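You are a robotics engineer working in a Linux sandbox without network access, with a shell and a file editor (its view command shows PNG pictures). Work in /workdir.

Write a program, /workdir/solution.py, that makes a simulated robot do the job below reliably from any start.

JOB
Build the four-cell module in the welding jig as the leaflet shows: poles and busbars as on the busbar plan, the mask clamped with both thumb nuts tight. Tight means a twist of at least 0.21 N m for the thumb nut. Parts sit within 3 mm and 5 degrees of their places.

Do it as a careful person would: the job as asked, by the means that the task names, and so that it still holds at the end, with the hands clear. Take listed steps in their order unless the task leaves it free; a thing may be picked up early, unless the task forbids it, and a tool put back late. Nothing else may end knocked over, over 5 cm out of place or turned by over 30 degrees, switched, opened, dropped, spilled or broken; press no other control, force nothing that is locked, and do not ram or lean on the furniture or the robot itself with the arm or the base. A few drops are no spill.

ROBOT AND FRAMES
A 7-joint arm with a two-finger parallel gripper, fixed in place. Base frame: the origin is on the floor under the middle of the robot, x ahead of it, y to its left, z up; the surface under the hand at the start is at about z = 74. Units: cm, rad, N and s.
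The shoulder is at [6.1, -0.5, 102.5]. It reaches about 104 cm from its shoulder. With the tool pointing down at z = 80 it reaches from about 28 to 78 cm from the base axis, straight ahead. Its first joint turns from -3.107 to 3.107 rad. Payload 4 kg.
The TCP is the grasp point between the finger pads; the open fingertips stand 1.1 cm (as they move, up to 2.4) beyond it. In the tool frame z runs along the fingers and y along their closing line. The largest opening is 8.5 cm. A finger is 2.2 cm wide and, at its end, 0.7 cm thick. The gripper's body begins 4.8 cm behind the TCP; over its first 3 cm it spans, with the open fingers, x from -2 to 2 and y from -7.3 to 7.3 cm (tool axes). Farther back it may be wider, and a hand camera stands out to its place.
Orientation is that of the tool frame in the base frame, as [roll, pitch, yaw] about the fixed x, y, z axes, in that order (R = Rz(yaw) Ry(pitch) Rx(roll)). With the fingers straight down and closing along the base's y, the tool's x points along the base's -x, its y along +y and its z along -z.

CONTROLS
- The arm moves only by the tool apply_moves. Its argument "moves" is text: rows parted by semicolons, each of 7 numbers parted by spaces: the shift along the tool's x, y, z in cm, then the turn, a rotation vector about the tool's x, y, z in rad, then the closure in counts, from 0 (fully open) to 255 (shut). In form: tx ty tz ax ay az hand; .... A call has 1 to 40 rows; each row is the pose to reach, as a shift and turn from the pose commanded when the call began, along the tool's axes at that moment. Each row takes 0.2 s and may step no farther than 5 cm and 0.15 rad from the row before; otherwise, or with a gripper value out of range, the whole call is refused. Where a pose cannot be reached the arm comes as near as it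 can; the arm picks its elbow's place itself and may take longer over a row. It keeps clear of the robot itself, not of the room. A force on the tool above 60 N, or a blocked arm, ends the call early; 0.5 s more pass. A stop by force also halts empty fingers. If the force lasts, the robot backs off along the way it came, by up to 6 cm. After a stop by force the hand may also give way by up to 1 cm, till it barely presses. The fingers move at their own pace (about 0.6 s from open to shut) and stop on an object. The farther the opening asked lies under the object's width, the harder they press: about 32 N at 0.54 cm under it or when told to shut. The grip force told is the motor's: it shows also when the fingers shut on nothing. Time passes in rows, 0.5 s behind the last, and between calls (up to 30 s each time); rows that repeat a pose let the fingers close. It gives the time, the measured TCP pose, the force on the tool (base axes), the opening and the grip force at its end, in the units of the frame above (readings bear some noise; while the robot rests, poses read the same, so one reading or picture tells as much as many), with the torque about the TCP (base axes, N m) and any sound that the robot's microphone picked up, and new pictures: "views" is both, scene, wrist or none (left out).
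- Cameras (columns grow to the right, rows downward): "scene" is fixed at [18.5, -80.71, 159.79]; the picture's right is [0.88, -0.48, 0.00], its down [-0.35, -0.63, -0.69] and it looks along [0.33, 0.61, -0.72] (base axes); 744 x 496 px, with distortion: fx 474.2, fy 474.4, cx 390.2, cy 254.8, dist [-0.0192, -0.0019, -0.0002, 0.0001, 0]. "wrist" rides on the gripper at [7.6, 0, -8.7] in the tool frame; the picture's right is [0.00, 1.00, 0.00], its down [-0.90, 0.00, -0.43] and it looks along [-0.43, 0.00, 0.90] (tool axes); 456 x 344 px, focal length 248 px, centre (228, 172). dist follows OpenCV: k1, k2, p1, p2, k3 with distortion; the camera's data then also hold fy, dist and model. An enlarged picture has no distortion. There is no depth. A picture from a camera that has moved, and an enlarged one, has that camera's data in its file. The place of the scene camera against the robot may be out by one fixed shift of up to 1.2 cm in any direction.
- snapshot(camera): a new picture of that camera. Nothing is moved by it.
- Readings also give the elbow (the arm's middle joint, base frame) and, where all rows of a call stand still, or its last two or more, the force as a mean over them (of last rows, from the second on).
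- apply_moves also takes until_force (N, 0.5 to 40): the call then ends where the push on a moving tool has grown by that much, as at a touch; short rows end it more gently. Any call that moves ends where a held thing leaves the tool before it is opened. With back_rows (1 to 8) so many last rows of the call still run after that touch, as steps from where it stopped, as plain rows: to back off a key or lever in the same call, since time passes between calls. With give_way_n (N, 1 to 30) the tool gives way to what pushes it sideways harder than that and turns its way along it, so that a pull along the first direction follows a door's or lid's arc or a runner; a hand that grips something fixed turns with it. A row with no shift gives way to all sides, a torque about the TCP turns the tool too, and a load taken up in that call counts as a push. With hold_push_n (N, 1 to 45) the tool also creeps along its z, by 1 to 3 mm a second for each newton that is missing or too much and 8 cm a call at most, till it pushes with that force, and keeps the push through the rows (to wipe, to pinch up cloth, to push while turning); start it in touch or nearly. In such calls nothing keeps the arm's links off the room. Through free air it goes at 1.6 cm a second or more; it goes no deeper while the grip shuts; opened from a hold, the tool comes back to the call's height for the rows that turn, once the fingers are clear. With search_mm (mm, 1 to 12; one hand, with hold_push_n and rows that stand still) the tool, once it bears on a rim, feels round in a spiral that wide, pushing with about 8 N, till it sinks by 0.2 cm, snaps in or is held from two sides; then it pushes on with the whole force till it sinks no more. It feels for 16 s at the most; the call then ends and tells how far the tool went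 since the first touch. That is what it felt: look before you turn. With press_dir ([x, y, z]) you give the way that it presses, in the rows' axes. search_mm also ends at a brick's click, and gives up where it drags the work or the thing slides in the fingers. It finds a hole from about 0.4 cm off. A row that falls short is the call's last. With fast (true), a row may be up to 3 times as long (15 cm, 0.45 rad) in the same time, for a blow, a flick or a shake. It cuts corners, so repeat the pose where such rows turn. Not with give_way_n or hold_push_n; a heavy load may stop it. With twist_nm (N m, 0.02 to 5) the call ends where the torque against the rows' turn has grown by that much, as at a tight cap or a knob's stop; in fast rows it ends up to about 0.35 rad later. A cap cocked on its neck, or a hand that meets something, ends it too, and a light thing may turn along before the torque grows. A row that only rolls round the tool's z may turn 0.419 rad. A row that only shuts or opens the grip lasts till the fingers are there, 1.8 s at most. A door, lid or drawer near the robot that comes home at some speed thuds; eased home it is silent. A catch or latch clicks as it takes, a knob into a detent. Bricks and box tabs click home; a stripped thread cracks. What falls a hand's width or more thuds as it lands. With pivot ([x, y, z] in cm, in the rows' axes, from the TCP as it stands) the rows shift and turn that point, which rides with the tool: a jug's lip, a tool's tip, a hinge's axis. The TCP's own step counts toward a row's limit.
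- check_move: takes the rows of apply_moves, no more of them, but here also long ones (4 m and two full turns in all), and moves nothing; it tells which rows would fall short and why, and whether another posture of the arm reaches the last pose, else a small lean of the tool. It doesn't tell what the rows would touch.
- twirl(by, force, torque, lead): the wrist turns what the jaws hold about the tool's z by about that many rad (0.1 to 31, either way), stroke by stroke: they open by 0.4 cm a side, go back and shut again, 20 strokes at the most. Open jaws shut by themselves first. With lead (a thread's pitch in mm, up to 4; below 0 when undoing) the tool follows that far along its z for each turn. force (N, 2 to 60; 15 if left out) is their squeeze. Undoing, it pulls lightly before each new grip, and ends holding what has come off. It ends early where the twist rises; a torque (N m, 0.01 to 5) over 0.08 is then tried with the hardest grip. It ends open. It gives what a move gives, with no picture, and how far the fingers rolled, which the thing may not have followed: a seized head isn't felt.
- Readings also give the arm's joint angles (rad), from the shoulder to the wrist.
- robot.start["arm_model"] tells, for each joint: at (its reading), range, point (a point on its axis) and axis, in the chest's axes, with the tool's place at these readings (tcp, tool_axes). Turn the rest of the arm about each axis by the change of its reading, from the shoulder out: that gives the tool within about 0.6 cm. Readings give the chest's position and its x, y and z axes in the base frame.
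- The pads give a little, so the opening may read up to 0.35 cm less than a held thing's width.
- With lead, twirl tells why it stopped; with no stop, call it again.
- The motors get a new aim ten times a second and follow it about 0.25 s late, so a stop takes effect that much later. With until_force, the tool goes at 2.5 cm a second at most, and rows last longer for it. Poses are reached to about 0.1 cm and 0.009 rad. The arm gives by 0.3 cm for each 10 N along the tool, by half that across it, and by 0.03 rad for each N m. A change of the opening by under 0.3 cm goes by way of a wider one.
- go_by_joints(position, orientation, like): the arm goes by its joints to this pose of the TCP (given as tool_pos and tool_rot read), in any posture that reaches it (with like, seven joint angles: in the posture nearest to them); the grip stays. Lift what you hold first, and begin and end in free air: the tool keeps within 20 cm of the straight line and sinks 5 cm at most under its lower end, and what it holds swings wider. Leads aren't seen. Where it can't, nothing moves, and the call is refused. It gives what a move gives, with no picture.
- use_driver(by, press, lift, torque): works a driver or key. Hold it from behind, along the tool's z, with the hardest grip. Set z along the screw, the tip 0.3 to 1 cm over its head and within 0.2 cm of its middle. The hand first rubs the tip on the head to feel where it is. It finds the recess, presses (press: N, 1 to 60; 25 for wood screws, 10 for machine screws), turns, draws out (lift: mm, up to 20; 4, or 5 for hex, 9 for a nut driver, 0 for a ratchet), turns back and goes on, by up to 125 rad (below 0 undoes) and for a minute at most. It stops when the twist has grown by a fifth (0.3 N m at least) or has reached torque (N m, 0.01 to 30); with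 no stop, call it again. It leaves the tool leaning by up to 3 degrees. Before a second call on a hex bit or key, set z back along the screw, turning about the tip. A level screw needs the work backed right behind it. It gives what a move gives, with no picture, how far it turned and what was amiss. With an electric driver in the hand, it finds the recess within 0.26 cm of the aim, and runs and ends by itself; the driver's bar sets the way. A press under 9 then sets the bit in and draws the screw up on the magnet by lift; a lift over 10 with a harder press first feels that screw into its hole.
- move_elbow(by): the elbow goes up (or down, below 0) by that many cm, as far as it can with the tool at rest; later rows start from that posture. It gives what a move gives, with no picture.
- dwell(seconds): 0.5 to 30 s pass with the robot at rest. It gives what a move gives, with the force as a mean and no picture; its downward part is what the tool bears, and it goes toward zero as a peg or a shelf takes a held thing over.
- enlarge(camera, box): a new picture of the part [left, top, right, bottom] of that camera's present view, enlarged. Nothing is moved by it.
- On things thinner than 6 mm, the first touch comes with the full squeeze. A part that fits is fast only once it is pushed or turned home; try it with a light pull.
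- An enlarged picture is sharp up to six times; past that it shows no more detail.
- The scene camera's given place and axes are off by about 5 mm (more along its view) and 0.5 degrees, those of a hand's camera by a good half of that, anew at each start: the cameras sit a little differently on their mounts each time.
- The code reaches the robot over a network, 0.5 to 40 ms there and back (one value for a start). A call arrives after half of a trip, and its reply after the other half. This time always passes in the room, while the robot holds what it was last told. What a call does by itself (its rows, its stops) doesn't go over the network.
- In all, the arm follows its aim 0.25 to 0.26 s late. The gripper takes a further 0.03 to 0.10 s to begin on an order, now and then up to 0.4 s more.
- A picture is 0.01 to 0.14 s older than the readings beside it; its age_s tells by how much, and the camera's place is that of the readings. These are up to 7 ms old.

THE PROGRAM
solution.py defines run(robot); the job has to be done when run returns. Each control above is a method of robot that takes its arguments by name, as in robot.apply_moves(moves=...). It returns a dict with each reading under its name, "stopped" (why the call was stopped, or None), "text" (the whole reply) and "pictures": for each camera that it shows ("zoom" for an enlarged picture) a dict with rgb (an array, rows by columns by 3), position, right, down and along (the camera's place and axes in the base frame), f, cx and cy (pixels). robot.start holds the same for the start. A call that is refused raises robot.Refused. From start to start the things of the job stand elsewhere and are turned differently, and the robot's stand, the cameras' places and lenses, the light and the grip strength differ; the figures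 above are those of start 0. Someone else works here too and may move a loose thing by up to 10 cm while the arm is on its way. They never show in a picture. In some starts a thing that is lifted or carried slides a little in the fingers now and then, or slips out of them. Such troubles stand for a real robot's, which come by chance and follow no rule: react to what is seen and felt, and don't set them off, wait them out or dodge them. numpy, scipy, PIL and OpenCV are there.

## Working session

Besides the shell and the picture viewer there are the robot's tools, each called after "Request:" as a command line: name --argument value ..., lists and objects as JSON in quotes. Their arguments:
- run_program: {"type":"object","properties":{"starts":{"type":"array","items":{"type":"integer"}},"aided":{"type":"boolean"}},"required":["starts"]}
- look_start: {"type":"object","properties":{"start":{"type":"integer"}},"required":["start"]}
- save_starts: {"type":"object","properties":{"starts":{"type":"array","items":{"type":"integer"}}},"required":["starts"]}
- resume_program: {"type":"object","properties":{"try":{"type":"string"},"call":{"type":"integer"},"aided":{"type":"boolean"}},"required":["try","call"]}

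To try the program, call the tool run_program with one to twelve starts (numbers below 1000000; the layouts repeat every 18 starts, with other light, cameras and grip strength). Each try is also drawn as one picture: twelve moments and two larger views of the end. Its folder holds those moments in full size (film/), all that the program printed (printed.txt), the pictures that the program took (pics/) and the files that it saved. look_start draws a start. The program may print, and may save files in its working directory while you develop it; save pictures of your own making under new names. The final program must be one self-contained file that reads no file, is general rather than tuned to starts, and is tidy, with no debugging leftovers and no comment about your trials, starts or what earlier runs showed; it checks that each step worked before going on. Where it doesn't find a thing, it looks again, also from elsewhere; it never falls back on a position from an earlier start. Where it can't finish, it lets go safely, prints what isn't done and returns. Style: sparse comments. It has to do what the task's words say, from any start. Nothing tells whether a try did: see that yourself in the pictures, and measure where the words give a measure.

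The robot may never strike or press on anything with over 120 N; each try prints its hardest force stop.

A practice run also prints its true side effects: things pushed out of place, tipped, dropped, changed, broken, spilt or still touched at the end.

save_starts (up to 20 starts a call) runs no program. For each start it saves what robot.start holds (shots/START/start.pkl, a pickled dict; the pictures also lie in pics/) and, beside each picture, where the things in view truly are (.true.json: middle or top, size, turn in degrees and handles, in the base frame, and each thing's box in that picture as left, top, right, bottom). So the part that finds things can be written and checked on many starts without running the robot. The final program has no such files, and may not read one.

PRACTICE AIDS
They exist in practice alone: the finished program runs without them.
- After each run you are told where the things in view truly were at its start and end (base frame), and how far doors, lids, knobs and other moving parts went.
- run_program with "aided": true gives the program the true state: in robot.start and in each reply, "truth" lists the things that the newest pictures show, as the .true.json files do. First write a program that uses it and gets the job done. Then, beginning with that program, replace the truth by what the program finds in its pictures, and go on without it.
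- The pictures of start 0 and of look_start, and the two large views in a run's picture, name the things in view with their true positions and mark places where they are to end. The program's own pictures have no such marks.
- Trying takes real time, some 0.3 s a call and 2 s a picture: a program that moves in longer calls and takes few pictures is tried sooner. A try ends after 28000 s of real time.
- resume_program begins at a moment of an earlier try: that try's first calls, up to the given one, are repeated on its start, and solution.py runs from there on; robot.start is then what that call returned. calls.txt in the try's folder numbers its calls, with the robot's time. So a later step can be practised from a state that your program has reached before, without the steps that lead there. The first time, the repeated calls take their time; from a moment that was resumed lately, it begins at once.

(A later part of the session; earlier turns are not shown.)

```bash
cd /workdir/dev; cat a_base.py b_arm.py f_bench.py g_move.py
```

```text
"""Builds the four-cell module in the welding jig. Units: cm, rad, N."""
import collections
import functools
import itertools

import cv2
import numpy as np
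from scipy.spatial.transform import Rotation

PI = np.pi
EX, EY, EZ = np.eye(3)


class Trouble(Exception):
    """A step did not work out; `place` is where things may have changed."""

    def __init__(self, message, place=None):
        super().__init__(message)
        self.place = place


# ---------------------------------------------------------------- geometry

def unit(v):
    v = np.asarray(v, float)
    return v / np.maximum(np.linalg.norm(v, axis=-1, keepdims=True), 1e-12)


def wrap(angle):
    return (angle + PI) % (2 * PI) - PI


def rot(vector):
    return cv2.Rodrigues(np.asarray(vector, float))[0]


def rotvec(matrix):
    return Rotation.from_matrix(matrix).as_rotvec()


def pose(position=(0, 0, 0), rotation=None):
    T = np.eye(4)
    T[:3, 3] = position
    if rotation is not None:
        T[:3, :3] = rotation
    return T


def inv(T):
    return pose(-T[:3, :3].T @ T[:3, 3], T[:3, :3].T)


def apply(T, points):
    return np.asarray(points, float) @ T[:3, :3].T + T[:3, 3]


def shifted(T, shift):
    return pose(T[:3, 3] + shift, T[:3, :3])


def turned(T, vector, about):
    R = rot(vector)
    return pose(about + R @ (T[:3, 3] - about), R @ T[:3, :3])


def gap(A, B):
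    """Distance and angle between two poses."""
    cosine = (np.trace(A[:3, :3].T @ B[:3, :3]) - 1) / 2
    return np.linalg.norm(A[:3, 3] - B[:3, 3]), np.arccos(np.clip(cosine, -1, 1))


def blend(A, B, share):
    R = rot(share * rotvec(B[:3, :3] @ A[:3, :3].T)) @ A[:3, :3]
    return pose(A[:3, 3] + share * (B[:3, 3] - A[:3, 3]), R)


def dense(path, step=1.0):
    """The poses of a path with others between them."""
    poses = [path[0]]
    for A, B in zip(path, path[1:]):
        distance, angle = gap(A, B)
        count = int(max(distance, angle * 12) / step) + 1
        poses += [blend(A, B, (i + 1) / count) for i in range(count)]
    return np.array(poses)


def backed(T, distance):
    return shifted(T, -distance * T[:3, 2])


def lean(T):
    """The angle between a tool pose and straight down."""
    return np.arccos(np.clip(-T[..., 2, 2], -1, 1))


def axes(z, y):
    z = unit(z)
    y = unit(y - np.dot(y, z) * z)
    return np.column_stack([np.cross(y, z), y, z])


def heading(angle):
    return np.array([np.cos(angle), np.sin(angle), 0.0])


def aligning(a, b):
    """The smallest turn that takes direction a to direction b."""
    axis = np.cross(a, b)
    return unit(axis) * np.arctan2(np.linalg.norm(axis), np.dot(a, b))


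# ---------------------------------------------------------------- the arm

MAX_OPENING = 8.5
CAMERA_MOUNT = pose([7.64, 0, -8.64], axes([-0.4305, 0, 0.9026], np.array([-0.9026, 0, -0.4305])))


def closure(opening):
    return int(round(np.interp(opening, [0, 0.81, 1.87, 3.53, 5.23, 6.85, 8.51], [255, 230, 200, 150, 100, 50, 0])))


def tip_reach(opening):
    """How far the fingertips stand beyond the TCP."""
    return np.sqrt(5.715 ** 2 - (opening / 2 - 0.5) ** 2) - 3.25


class Arm:
    """Moves to poses given in the base frame and keeps track of the commanded pose."""

    def __init__(self, robot):
        self.robot = robot
        self.reply = robot.start
        self.aim = self.measured()
        self.grip, self.trail = closure(self.width), []
        model = robot.start["arm_model"]
        points = np.array(model["point"])
        self.shoulder = np.array(robot.start["chest position"]) + points[1] * [1, 0, 1]
        self.upper = np.linalg.norm(points[3] - points[1])
        self.fore = np.linalg.norm(points[5] - points[3])
        self.hand = np.linalg.norm(np.array(model["tcp"]) - points[5])

    @property
    def width(self):
        return self.reply["width"]

    @property
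    def force(self):
        return np.array(self.reply["ft_force"])

    def measured(self):
        return pose(self.reply["tool_pos"], Rotation.from_euler("xyz", self.reply["tool_rot"]).as_matrix())

    def forearm(self, position, z):
        """Shoulder-to-wrist distance and the forearm's direction, with the elbow up."""
        span = position - self.hand * z - self.shoulder
        length = np.linalg.norm(span)
        along = span / length
        up = unit(EZ - along[2] * along)
        cosine = np.clip((self.fore ** 2 + length ** 2 - self.upper ** 2) / (2 * self.fore * length), -1, 1)
        return length, along * cosine - up * np.sqrt(1 - cosine ** 2)

    def spin(self, T):
        """About the last joint's angle at this pose."""
        z = T[:3, 2]
        hinge = unit(np.cross(z, self.forearm(T[:3, 3], z)[1]))
        return -np.arctan2(np.cross(hinge, T[:3, 1]) @ z, hinge @ T[:3, 1])

    def with_spin(self, position, z, spin):
        hinge = unit(np.cross(z, self.forearm(position, z)[1]))
        return pose(position, axes(z, rot(-spin * z) @ hinge))

    def reaches(self, T, margin=0.0):
        position, z = T[:3, 3], T[:3, 2]
        length, forearm = self.forearm(position, z)
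        bend = np.arccos(np.clip(forearm @ z, -1, 1))
        wrist = (position - self.hand * z - self.shoulder) * [1, 1, 0]
        camera = apply(T, CAMERA_MOUNT[:3, 3])
        return bool(25.5 + margin < length < self.upper + self.fore - 0.7 - margin and 0.4 + 0.07 * margin < bend < 1.95
                    and np.linalg.norm(wrist) > 15 + 1.5 * margin
                    and unit(np.cross(z, forearm)) @ unit(np.cross(wrist, EZ)) > 0.12 * margin
                    and min(np.linalg.norm((p - self.shoulder)[:2]) for p in (position, camera)) > 17)

    def allows(self, T, margin=0.0):
        return self.reaches(T, margin) and abs(self.spin(T)) < 2.85

    def outward(self, position):
        return unit((position - self.shoulder) * [1, 1, 0])

    def present_spin(self):
        joint = self.reply["joint angles"][6]
        return joint + wrap(self.spin(self.aim) - joint)

    def twisted(self):
        """Whether the shoulder or the wrist has swung over to its other side, where the joints soon run out."""
        _, shoulder, upper, _, fore, wrist, _ = self.reply["joint angles"]
        return abs(upper) > (0.8 if shoulder < 0 else 2.0) or abs(fore) > 2.0 or wrist < 0

    def untwist(self, position):
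        """Goes by the joints to the usual posture: elbow up, tool straight down."""
        out = self.outward(position)
        angles = Rotation.from_matrix(self.with_spin(position, -EZ, 0)[:3, :3]).as_euler("xyz")
        self.call("go_by_joints", position=position.tolist(), orientation=angles.tolist(),
                  like=[float(np.arctan2(out[1], out[0])), 0.25, 0, 1.4, 0, 1.5, 0])
        self.aim = self.measured()

    def call(self, control, **arguments):
        try:
            self.reply = getattr(self.robot, control)(**arguments)
        except self.robot.Refused as refusal:
            raise Trouble("a call was refused (%s)" % refusal)
        return self.reply

    def send(self, poses, grips=None, **options):
        """One call of rows. Returns whether it ran to its end."""
        start, rows = self.aim, []
        for T, grip in zip(poses, grips or [self.grip] * len(poses)):
            step = inv(start) @ T
            rows.append("%.4f %.4f %.4f %.5f %.5f %.5f %d" % (*step[:3, 3], *rotvec(step[:3, :3]), grip))
            self.grip = grip
        self.call("apply_moves", moves="; ".join(rows), **options)
        fine = not self.reply["stopped"] and "out of reach" not in self.reply["text"]
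        if fine and gap(self.measured(), poses[-1])[0] > 0.4:
            self.rest(1.0)
        now = self.measured()
        distance, angle = gap(now, poses[-1])
        if not fine or distance > 1.0 or angle > 0.06:
            self.aim = now
            self.trail = [start] + poses[:int(np.argmin([gap(now, T)[0] for T in poses]))]
            return False
        self.aim = poses[-1] if np.linalg.norm(self.force) > 5 else blend(poses[-1], now, 0.15)
        return True

    def follow(self, path, speed=3.5, **options):
        """Runs along a dense list of poses, easing in and out; speed is in cm a row."""
        poses = [self.aim] + list(path)
        lengths = [max(d / speed, a / min(0.135, speed * 0.06), 1e-6)
                   for d, a in (gap(A, B) for A, B in zip(poses, poses[1:]))]
        marks = np.r_[0, np.cumsum(lengths)]
        count = int(np.ceil(marks[-1] + (2 if speed > 1 and marks[-1] > 0.3 else 0)))
        pace = np.minimum(np.minimum(np.arange(1, count + 1), np.arange(count, 0, -1)) / 3, 1)
        if speed <= 1:
            pace[:] = 1
        rows = []
        for mark in np.cumsum(pace) / pace.sum() * marks[-1]:
            i = min(np.searchsorted(marks, mark, side="right"), len(lengths)) - 1
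            rows.append(blend(poses[i], poses[i + 1], (mark - marks[i]) / lengths[i]))
        return all(self.send(rows[i:i + 40], **options) for i in range(0, len(rows), 40))

    def arc(self, A, B, spin_a, spin_b, bow=(0, 0)):
        """Poses from A to B round the shoulder, the last joint turning evenly; bow bends them outward and up."""
        a, b = A[:3, 3] - self.shoulder, B[:3, 3] - self.shoulder
        ends = np.array([[np.hypot(v[0], v[1]), np.arctan2(v[1], v[0]), v[2]] for v in (a, b)])
        za, zb = (rot(-end[1] * EZ) @ T[:3, 2] for end, T in zip(ends, (A, B)))
        count = int(max(np.linalg.norm(a - b) / 3, abs(spin_a - spin_b) / 0.15, np.linalg.norm(za - zb) / 0.1)) + 1
        path = []
        for share in np.arange(1, count + 1) / count:
            bend = np.sin(PI * share) ** 0.7 * np.array([bow[0], 0, bow[1]])
            radius, angle, height = ends[0] + share * (ends[1] - ends[0]) + bend
            z = rot(angle * EZ) @ unit(za + share * (zb - za))
            path.append(self.with_spin(self.shoulder + radius * heading(angle) + height * EZ, z,
                                       spin_a + share * (spin_b - spin_a)))
        return path

    def set_opening(self, opening):
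        self.send([self.aim] * 3, [closure(opening)] * 3)

    def twirl(self, angle, torque, pitch):
        """Turns what is between the fingers along its thread. Returns how far, and whether the torque was met."""
        reply = self.call("twirl", by=float(angle), force=15, torque=torque, lead=float(np.copysign(10 * pitch, angle)))
        self.aim, self.grip = self.measured(), closure(self.width)
        return abs(reply["fingers rolled"]), "torque asked" in (reply["stopped"] or "")

    def rest(self, seconds=0.5):
        """Stands still; returns the mean force on the tool."""
        return np.array(self.call("dwell", seconds=seconds)["mean force"])



# ---------------------------------------------------------------- what stands on the table

TABLE_HEIGHT = 74.0
BESIDE_JIG = {TRAY: (-3.5, -30.5, -0.4), RACK: (-2.5, 30, -0.4)}


class Bench:
    """The fixtures and the parts, where they were last seen."""

    def __init__(self):
        self.table = Body(TABLE, pose([50, 0, TABLE_HEIGHT]))
        self.jig = self.tray = self.rack = self.border = None
        self.fixtures, self.loose, self.mounted, self.doubts = [self.table], [], [], []

    @property
    def ground(self):
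        return self.table.T[2, 3]

    def scene(self, but=None):
        return [body for body in self.fixtures + self.loose + self.mounted if body is not but]

    def inset(self, places):
        """How far within the table's border each place lies."""
        sides = unit(np.roll(self.border, -1, 0) - self.border)
        within = places[:, None] - self.border
        return np.min(sides[:, 0] * within[..., 1] - sides[:, 1] * within[..., 0], axis=1)

    def places(self, step, centre=None, radius=None, beyond=1.5):
        """A grid of places on the table, or on the part of it round a centre."""
        low, high = self.border.min(0) - beyond, self.border.max(0) + beyond
        grid = np.stack(np.meshgrid(*(np.arange(a, b, step) for a, b in zip(low, high))), -1).reshape(-1, 2)
        if centre is None:
            centre, radius = np.zeros(2), 93 + beyond
        grid = grid[np.linalg.norm(grid - centre[:2], axis=1) < radius]
        return grid[self.inset(grid) > -beyond]

    def align(self, bodies, views, reaches, slack, good):
        """Fits fixtures together with the camera's seat on the hand, from other guesses too if the jig fits badly."""
        guess, poses = View.fix, [body.T for body in bodies]
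        for shift in (0 * EX, 0.6 * EX, -0.6 * EX, 0.6 * EY, -0.6 * EY):
            View.fix = shifted(guess, shift)
            for body, T in zip(bodies, poses):
                body.T = T
            fit(bodies, views, self.scene(), reaches, slack, calibrate=True)
            if self.jig.score > good:
                return
        View.fix = np.eye(4)
        raise Trouble("the jig is not clearly in sight")

    def find_fixtures(self, views):
        balance(views)
        self.fixtures, self.loose = [self.table], []
        grid = np.array(list(itertools.product(range(10, 96), range(-90, 91), [self.ground])))
        green = (votes(grid, views, GREEN) > 0.55).reshape(86, 181).astype(np.uint8)
        green = cv2.morphologyEx(green, cv2.MORPH_OPEN, np.ones((3, 3), np.uint8)).ravel() > 0
        self.border = cv2.convexHull(grid[green, :2].astype(np.float32))[:, 0].astype(float)
        found = seek(JIG, 1, views, self.places(2), self.ground, [], 0.2)
        if not found:
            raise Trouble("the jig is not in sight")
        self.jig = Body(JIG, levelled(found[0].T, self.ground + 1.2))
        self.align([self.jig], views, (2, 1.4, 1, 0.5, 0.25), LEVEL, 0.5)
        self.tray, self.rack = (Body(shape, self.jig.T @ pose(place)) for shape, place in BESIDE_JIG.items())
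        self.fixtures = [self.table, self.jig, self.tray, self.rack]
        for body in (self.tray, self.rack):
            fit([body], views, self.fixtures, (1.5, 0.7, 0.3), LEVEL)
            if body.score < 0.4:
                for found in seek(body.shape, 1, views, self.places(2), self.ground, self.scene(body), 0.3):
                    body.T = levelled(found.T, self.ground + 0.8)
        fit(self.fixtures[1:], views, self.fixtures, (0.5, 0.25), LEVEL, calibrate=True)
        for shape, side in ((LEAFLET, 1), (PLAN, -1)):
            places = self.places(LOOKS[shape].step, beyond=20)
            behind, left = (places - self.jig.T[:2, 3] - [10, -10]).T
            self.fixtures += seek(shape, 1, views, places[(behind > 0) & (side * left > 0)], self.ground, self.fixtures, 0.3)
        # The table stands with its left end to a wall.
        self.fixtures.append(Body(WALL, pose([0, self.border[:, 1].max() + 2.5, self.ground])))

    def exposure(self, body, views):
        """The largest share of the body that one of the views shows."""
        points = apply(body.T, body.shape.spots[:, :3])
        return max(in_sight(points, view, self.scene(body)).mean() for view in views)

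    def confirm(self, body, views):
        """Refits the body to fresh views; tells whether it is still there."""
        near = climb(body.shape, body.T, views, np.array([0.6, 0.6, 0.05, 0.02, 0.02, 0.15]))[0]
        tries = [Body(body.shape, T) for T in (body.T.copy(), near)]
        for fresh in tries:
            settle(fresh, views, self.scene(body), slack=np.array([0.5, 0.5, 0.15, 0.06, 0.06, 0.1]))
        fresh = tries[int(tries[1].score > tries[0].score + 0.05)]
        if body.shape is NUT:
            fresh.T[:3, :3] = rot(aligning(body.T[:3, 2], fresh.T[:3, 2])) @ body.T[:3, :3]
        if fresh.score >= GOOD_FIT:
            body.T, body.score = fresh.T, fresh.score
        return fresh.score >= GOOD_FIT

    def review(self, views, bodies):
        """Forgets those of the bodies that the views should show and do not."""
        for body in list(bodies):
            if self.exposure(body, views) > 0.6 and not self.confirm(body, views):
                self.forget(body)

    def forget(self, body):
        self.loose.remove(body)
        self.doubts.append(body)

    def missing(self, shape):
        return STOCK[shape] - sum(body.shape is shape for body in self.loose + self.mounted)

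    def lacking(self, shapes):
        return [shape for shape in shapes if self.missing(shape) > 0]

    def find_parts(self, shapes, views, centre=None, radius=None, tumbled=False, beyond=1.5):
        """Looks for those parts of these shapes that are not accounted for."""
        for shape in self.lacking(shapes):
            places = self.places(LOOKS[shape].step, centre, radius, beyond)
            self.loose += seek(shape, self.missing(shape), views, places, self.ground, self.scene(),
                               GOOD_FIT + 0.05 * tumbled, tumbled, self.doubts)


# ---------------------------------------------------------------- moving about and looking

CRUISE = 19.0


class Mover:
    """Takes the hand across the table, clear of what stands there, and keeps the bench up to date."""

    def __init__(self, robot):
        self.robot, self.arm, self.bench = robot, Arm(robot), Bench()
        self.held = None

    def room(self, poses, opening, held=None, but=None):
        """The gap that the hand and what it holds leave at each of the poses."""
        scene = self.bench.scene(but)
        gaps = clearance(hand_shape(opening, True), poses, scene)
        return gaps if held is None else np.minimum(gaps, clearance(held.shape, poses @ held.T, scene))

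    def way_up(self, T, opening, held=None, but=None):
        """A path from T to the height at which the hand crosses the table, or None."""
        low = lowest(hand_shape(opening, True), T)
        if held is not None:
            low = min(low, lowest(held.shape, T @ held.T))
        rise = self.bench.ground + CRUISE - low
        if rise <= 0:
            return [T]
        inward = -self.arm.outward(T[:3, 3])
        ways = [[rise * EZ]] + [[min(first, rise) * EZ, rise * EZ + back * inward]
                                for back in (4, 8, 13, 18) for first in (12, 7, 3, 0.5)]
        ways.insert(5, [rise * T[:3, 2] / min(T[2, 2], -0.5)])
        ways += [[rise * EZ + back * inward] for back in (6, 12, -6)]
        best, best_gap = None, -0.15
        for way in ways:
            path = [T] + [shifted(T, shift) for shift in way]
            if all(self.arm.reaches(P) for P in path[1:]):
                poses = dense(path)
                gaps = self.room(poses, opening, held, but)
                wanted = np.minimum(gaps[0] + 0.08 * np.arange(len(poses)), 1.2)
                if np.all(gaps >= wanted - 0.05):
                    return path
                if gaps.min() - min(gaps[0], 0.3) > best_gap:
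                    best, best_gap = path, gaps.min() - min(gaps[0], 0.3)
        return best

    def check_hold(self):
        held = self.held
        if held is not None and (self.arm.width < 0.6 * held.reading - 0.05 or "left" in (self.arm.reply["stopped"] or "")):
            self.held = None
            raise Trouble("the %s slipped out of the fingers" % held.shape.name, apply(self.arm.aim @ held.T, held.shape.middle))

    def go(self, path, speed=3.5, **options):
        """Follows a path; anything but the touch that was asked for is trouble."""
        done = self.arm.follow(path, speed, **options)
        self.check_hold()
        if not done and not options:
            reason = self.arm.reply["stopped"]
            if reason:
                self.arm.follow([T for T in self.arm.trail[::-1] if gap(T, self.arm.aim)[0] < 8], 1.0)
            raise Trouble("the arm was stopped: %s" % (reason or "out of reach"))
        return done

    def untwist(self):
        """Lifts the hand well clear, as far as the joints allow, and restores the arm's usual posture."""
        arm, ground = self.arm, self.bench.ground
        up = self.way_up(arm.aim, arm.width, self.held) or [arm.aim]
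        arm.follow(up + [shifted(up[-1], 6 * EZ)] * arm.reaches(shifted(up[-1], 6 * EZ)))
        out = unit(arm.outward(arm.aim[:3, 3]) * [1, 0.5, 0] + 0.5 * EX)
        arm.untwist(arm.shoulder * [1, 1, 0] + 42 * out + (ground + 42) * EZ)
        self.check_hold()

    def travel(self, T):
        arm, opening = self.arm, self.arm.width
        if arm.twisted():
            self.untwist()
        up, down = (self.way_up(P, opening, self.held) for P in (arm.aim, T))
        if down is None:
            raise Trouble("there is no free way to the place")
        up = up or [arm.aim, backed(arm.aim, 10)]
        spin = arm.present_spin()
        spin += wrap(arm.spin(up[-1]) - spin)
        routes = []
        for bow in ((0, 0), (0, 4), (-6, 2), (-6, 8), (6, 4), (-14, 6), (-14, 14)):
            path = arm.arc(up[-1], down[-1], spin, arm.spin(down[-1]), bow)
            merit_ = min(self.room(np.array(path), opening, self.held).min(), 1.8)
            routes.append((merit_ - 2 * (not all(arm.reaches(P) for P in path[:-1])), path))
            if routes[-1][0] >= 1.8:
                break
        merit_, path = max(routes, key=lambda route: round(route[0], 1))
        if merit_ < -1.7:
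            raise Trouble("there is no free way across the table")
        self.go(up[1:] + path + down[-2::-1])

    def picture(self, target=None, radius=None):
        """The wrist camera's whole view, or the part of it round a point."""
        if target is None:
            return View(self.robot.snapshot(camera="wrist")["pictures"]["wrist"], self.arm.width)
        whole = self.robot.start["pictures"]["wrist"]
        size = np.array(whole["rgb"].shape[1::-1])
        local = apply(inv(self.arm.measured() @ CAMERA_MOUNT @ View.fix), target)
        half = np.clip(radius / local[2] * whole["f"] / size[1], 1 / 12, 0.5) * size
        centre = np.clip(local[:2] / local[2] * whole["f"] + size / 2, half, size - half)
        box = np.round(np.r_[centre - half, centre + half]).astype(int).tolist()
        return View(self.robot.enlarge(camera="wrist", box=box)["pictures"]["zoom"], self.arm.width)

    def viewpoint(self, target, distance, spin, slant=(0, 0)):
        """A tool pose from which the camera looks at the target; slant leans the tool outward and to the left."""
        out = self.arm.outward(target)
        for farther, more in itertools.product((0, 5, 10), (0, 0.2, -0.2, 0.4, 0.6)):
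            z = unit(-EZ + (slant[0] + more) * out + slant[1] * np.cross(EZ, out))
            T = self.arm.with_spin(target - 18 * z, z, spin)
            T = shifted(T, target - apply(T @ CAMERA_MOUNT, (distance + farther) * unit([0, -0.12, 1])))
            if self.arm.allows(T, 0.5) and self.room(T[None], MAX_OPENING)[0] > 2.5 and self.way_up(T, MAX_OPENING):
                return T
        return None

    def look_round(self, target, distance, stations, shots):
        """Pictures from several sides; a station is (spin, slant) and a shot is (point, radius)."""
        if abs(stations[0][0] - self.arm.present_spin()) > abs(stations[-1][0] - self.arm.present_spin()):
            stations = stations[::-1]
        views = []
        for spin, slant in stations:
            T = self.viewpoint(target, distance, spin, slant)
            if T is not None:
                self.travel(T)
                self.arm.rest()
                views += [self.picture(*shot) for shot in shots]
        return views

    def survey(self, radius=46, turn=0.0):
        """Pictures of the whole table, in two sweeps that look opposite ways."""
        arm = self.arm
        sweeps = [[(angle, PI / 2 + turn) for angle in (1.0, 0.6, 0.15, -0.3, -0.75)],
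                  [(angle, -PI / 2 + turn) for angle in (-1.15, -0.7, -0.25, 0.2, 0.65)]]
        views = []
        for angle, spin in sum(sweeps[::-1] if arm.present_spin() < 0 else sweeps, []):
            centre = np.r_[arm.shoulder[:2], self.bench.ground + 39]
            poses = np.array([arm.with_spin(centre + radius * heading(share * angle), -EZ, spin) for share in (1, 0.85, 0.7)])
            self.travel(poses[np.argmax(np.minimum(self.room(poses, MAX_OPENING), 1))])
            views.append(self.picture())
        return views

    def calibrate(self, overview):
        """Fixes the jig's place and the camera's seat on the hand from close views of the jig."""
        bench = self.bench
        middle = apply(bench.jig.T, [-0.5, 0, 4])
        stations = [(-2.2, (0.3, 0)), (-1.3, (0, 0.4)), (-0.4, (-0.15, -0.3)), (0.4, (0.45, 0)), (1.3, (0, -0.4)),
                    (2.2, (0, 0.25))]
        views = self.look_round(middle, 29, stations, [(middle, 12)])
        bench.align([bench.jig, bench.tray, bench.rack], views + overview, (1.2, 0.7, 0.4, 0.2, 0.12, 0.1),
                    LEVEL + [0, 0, 0.3, 0, 0, 0], 0.54)
        bench.table.T[2, 3] = bench.jig.T[2, 3] - 1.2
        bench.tray.T[2, 3] = bench.rack.T[2, 3] = bench.ground + 0.8

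    def look_again(self, place, distance=30, reach=28):
        """Looks at a part of the table from all round, forgets what has gone and finds what is missing."""
        bench = self.bench
        self.arm.set_opening(MAX_OPENING)
        middle = np.r_[place[:2], bench.ground + 4]
        stations = [(-2.2, (0.3, 0)), (-0.8, (0, 0.25)), (0.8, (0, -0.25)), (2.2, (0.1, 0))]
        views = self.look_round(middle, distance, stations, [()])
        if views:
            bench.review(views, [body for body in bench.loose if np.linalg.norm((body.middle - middle)[:2]) < 16])
            for tumbled, radius in itertools.product((False, True), sorted({14, reach})):
                bench.find_parts(STOCK, views, middle, radius, tumbled, 4)

    def search_table(self, shapes, closely=False):
        """Looks for missing parts all over the table: from high up and then, if need be, patch by patch."""
        bench = self.bench
        self.arm.set_opening(MAX_OPENING)
        views = self.survey(52, 0.5)
        bench.review(views, [body for body in bench.loose if body.shape not in BUSBARS])
        for tumbled in (False, True):
            bench.find_parts(STOCK, views, tumbled=tumbled, beyond=4)
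        patches = list(bench.places(20, beyond=-4)) * closely
        while patches and bench.lacking(shapes):
            patches.sort(key=lambda patch: -np.linalg.norm(patch - self.arm.aim[:2, 3]))
            self.look_again(patches.pop(), 26, 16)

    def take_stock(self):
        bench = self.bench
        self.arm.set_opening(MAX_OPENING)
        views = self.survey(turn=0.2 * self.setbacks)
        bench.find_fixtures(views)
        bench.find_parts([CELL, PLATE], views)
        self.calibrate(views)
        bench.find_parts([COVER, MASK, NUT], views)
        for holder, place, shapes in ((bench.rack, [6, -5, 5], [SEPARATOR]), (bench.tray, [-6.5, 0, 0.7], BUSBARS)):
            middle = apply(holder.T, place)
            close = self.look_round(middle, 27, [(-1.4, (0, 0)), (0.1, (0.25, 0)), (1.5, (0, 0))], [(middle, 13)])
            bench.find_parts(shapes, close, middle, 13)
        bench.find_parts([CELL, PLATE, COVER, MASK], views, tumbled=True)
        for holder, shapes in ((bench.rack, (SEPARATOR, CELL, PLATE)), (bench.tray, BUSBARS + (NUT, COVER))):
            if bench.lacking(shapes):
                self.look_again(holder.middle)
        if bench.lacking(STOCK):
            self.search_table(STOCK)
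```

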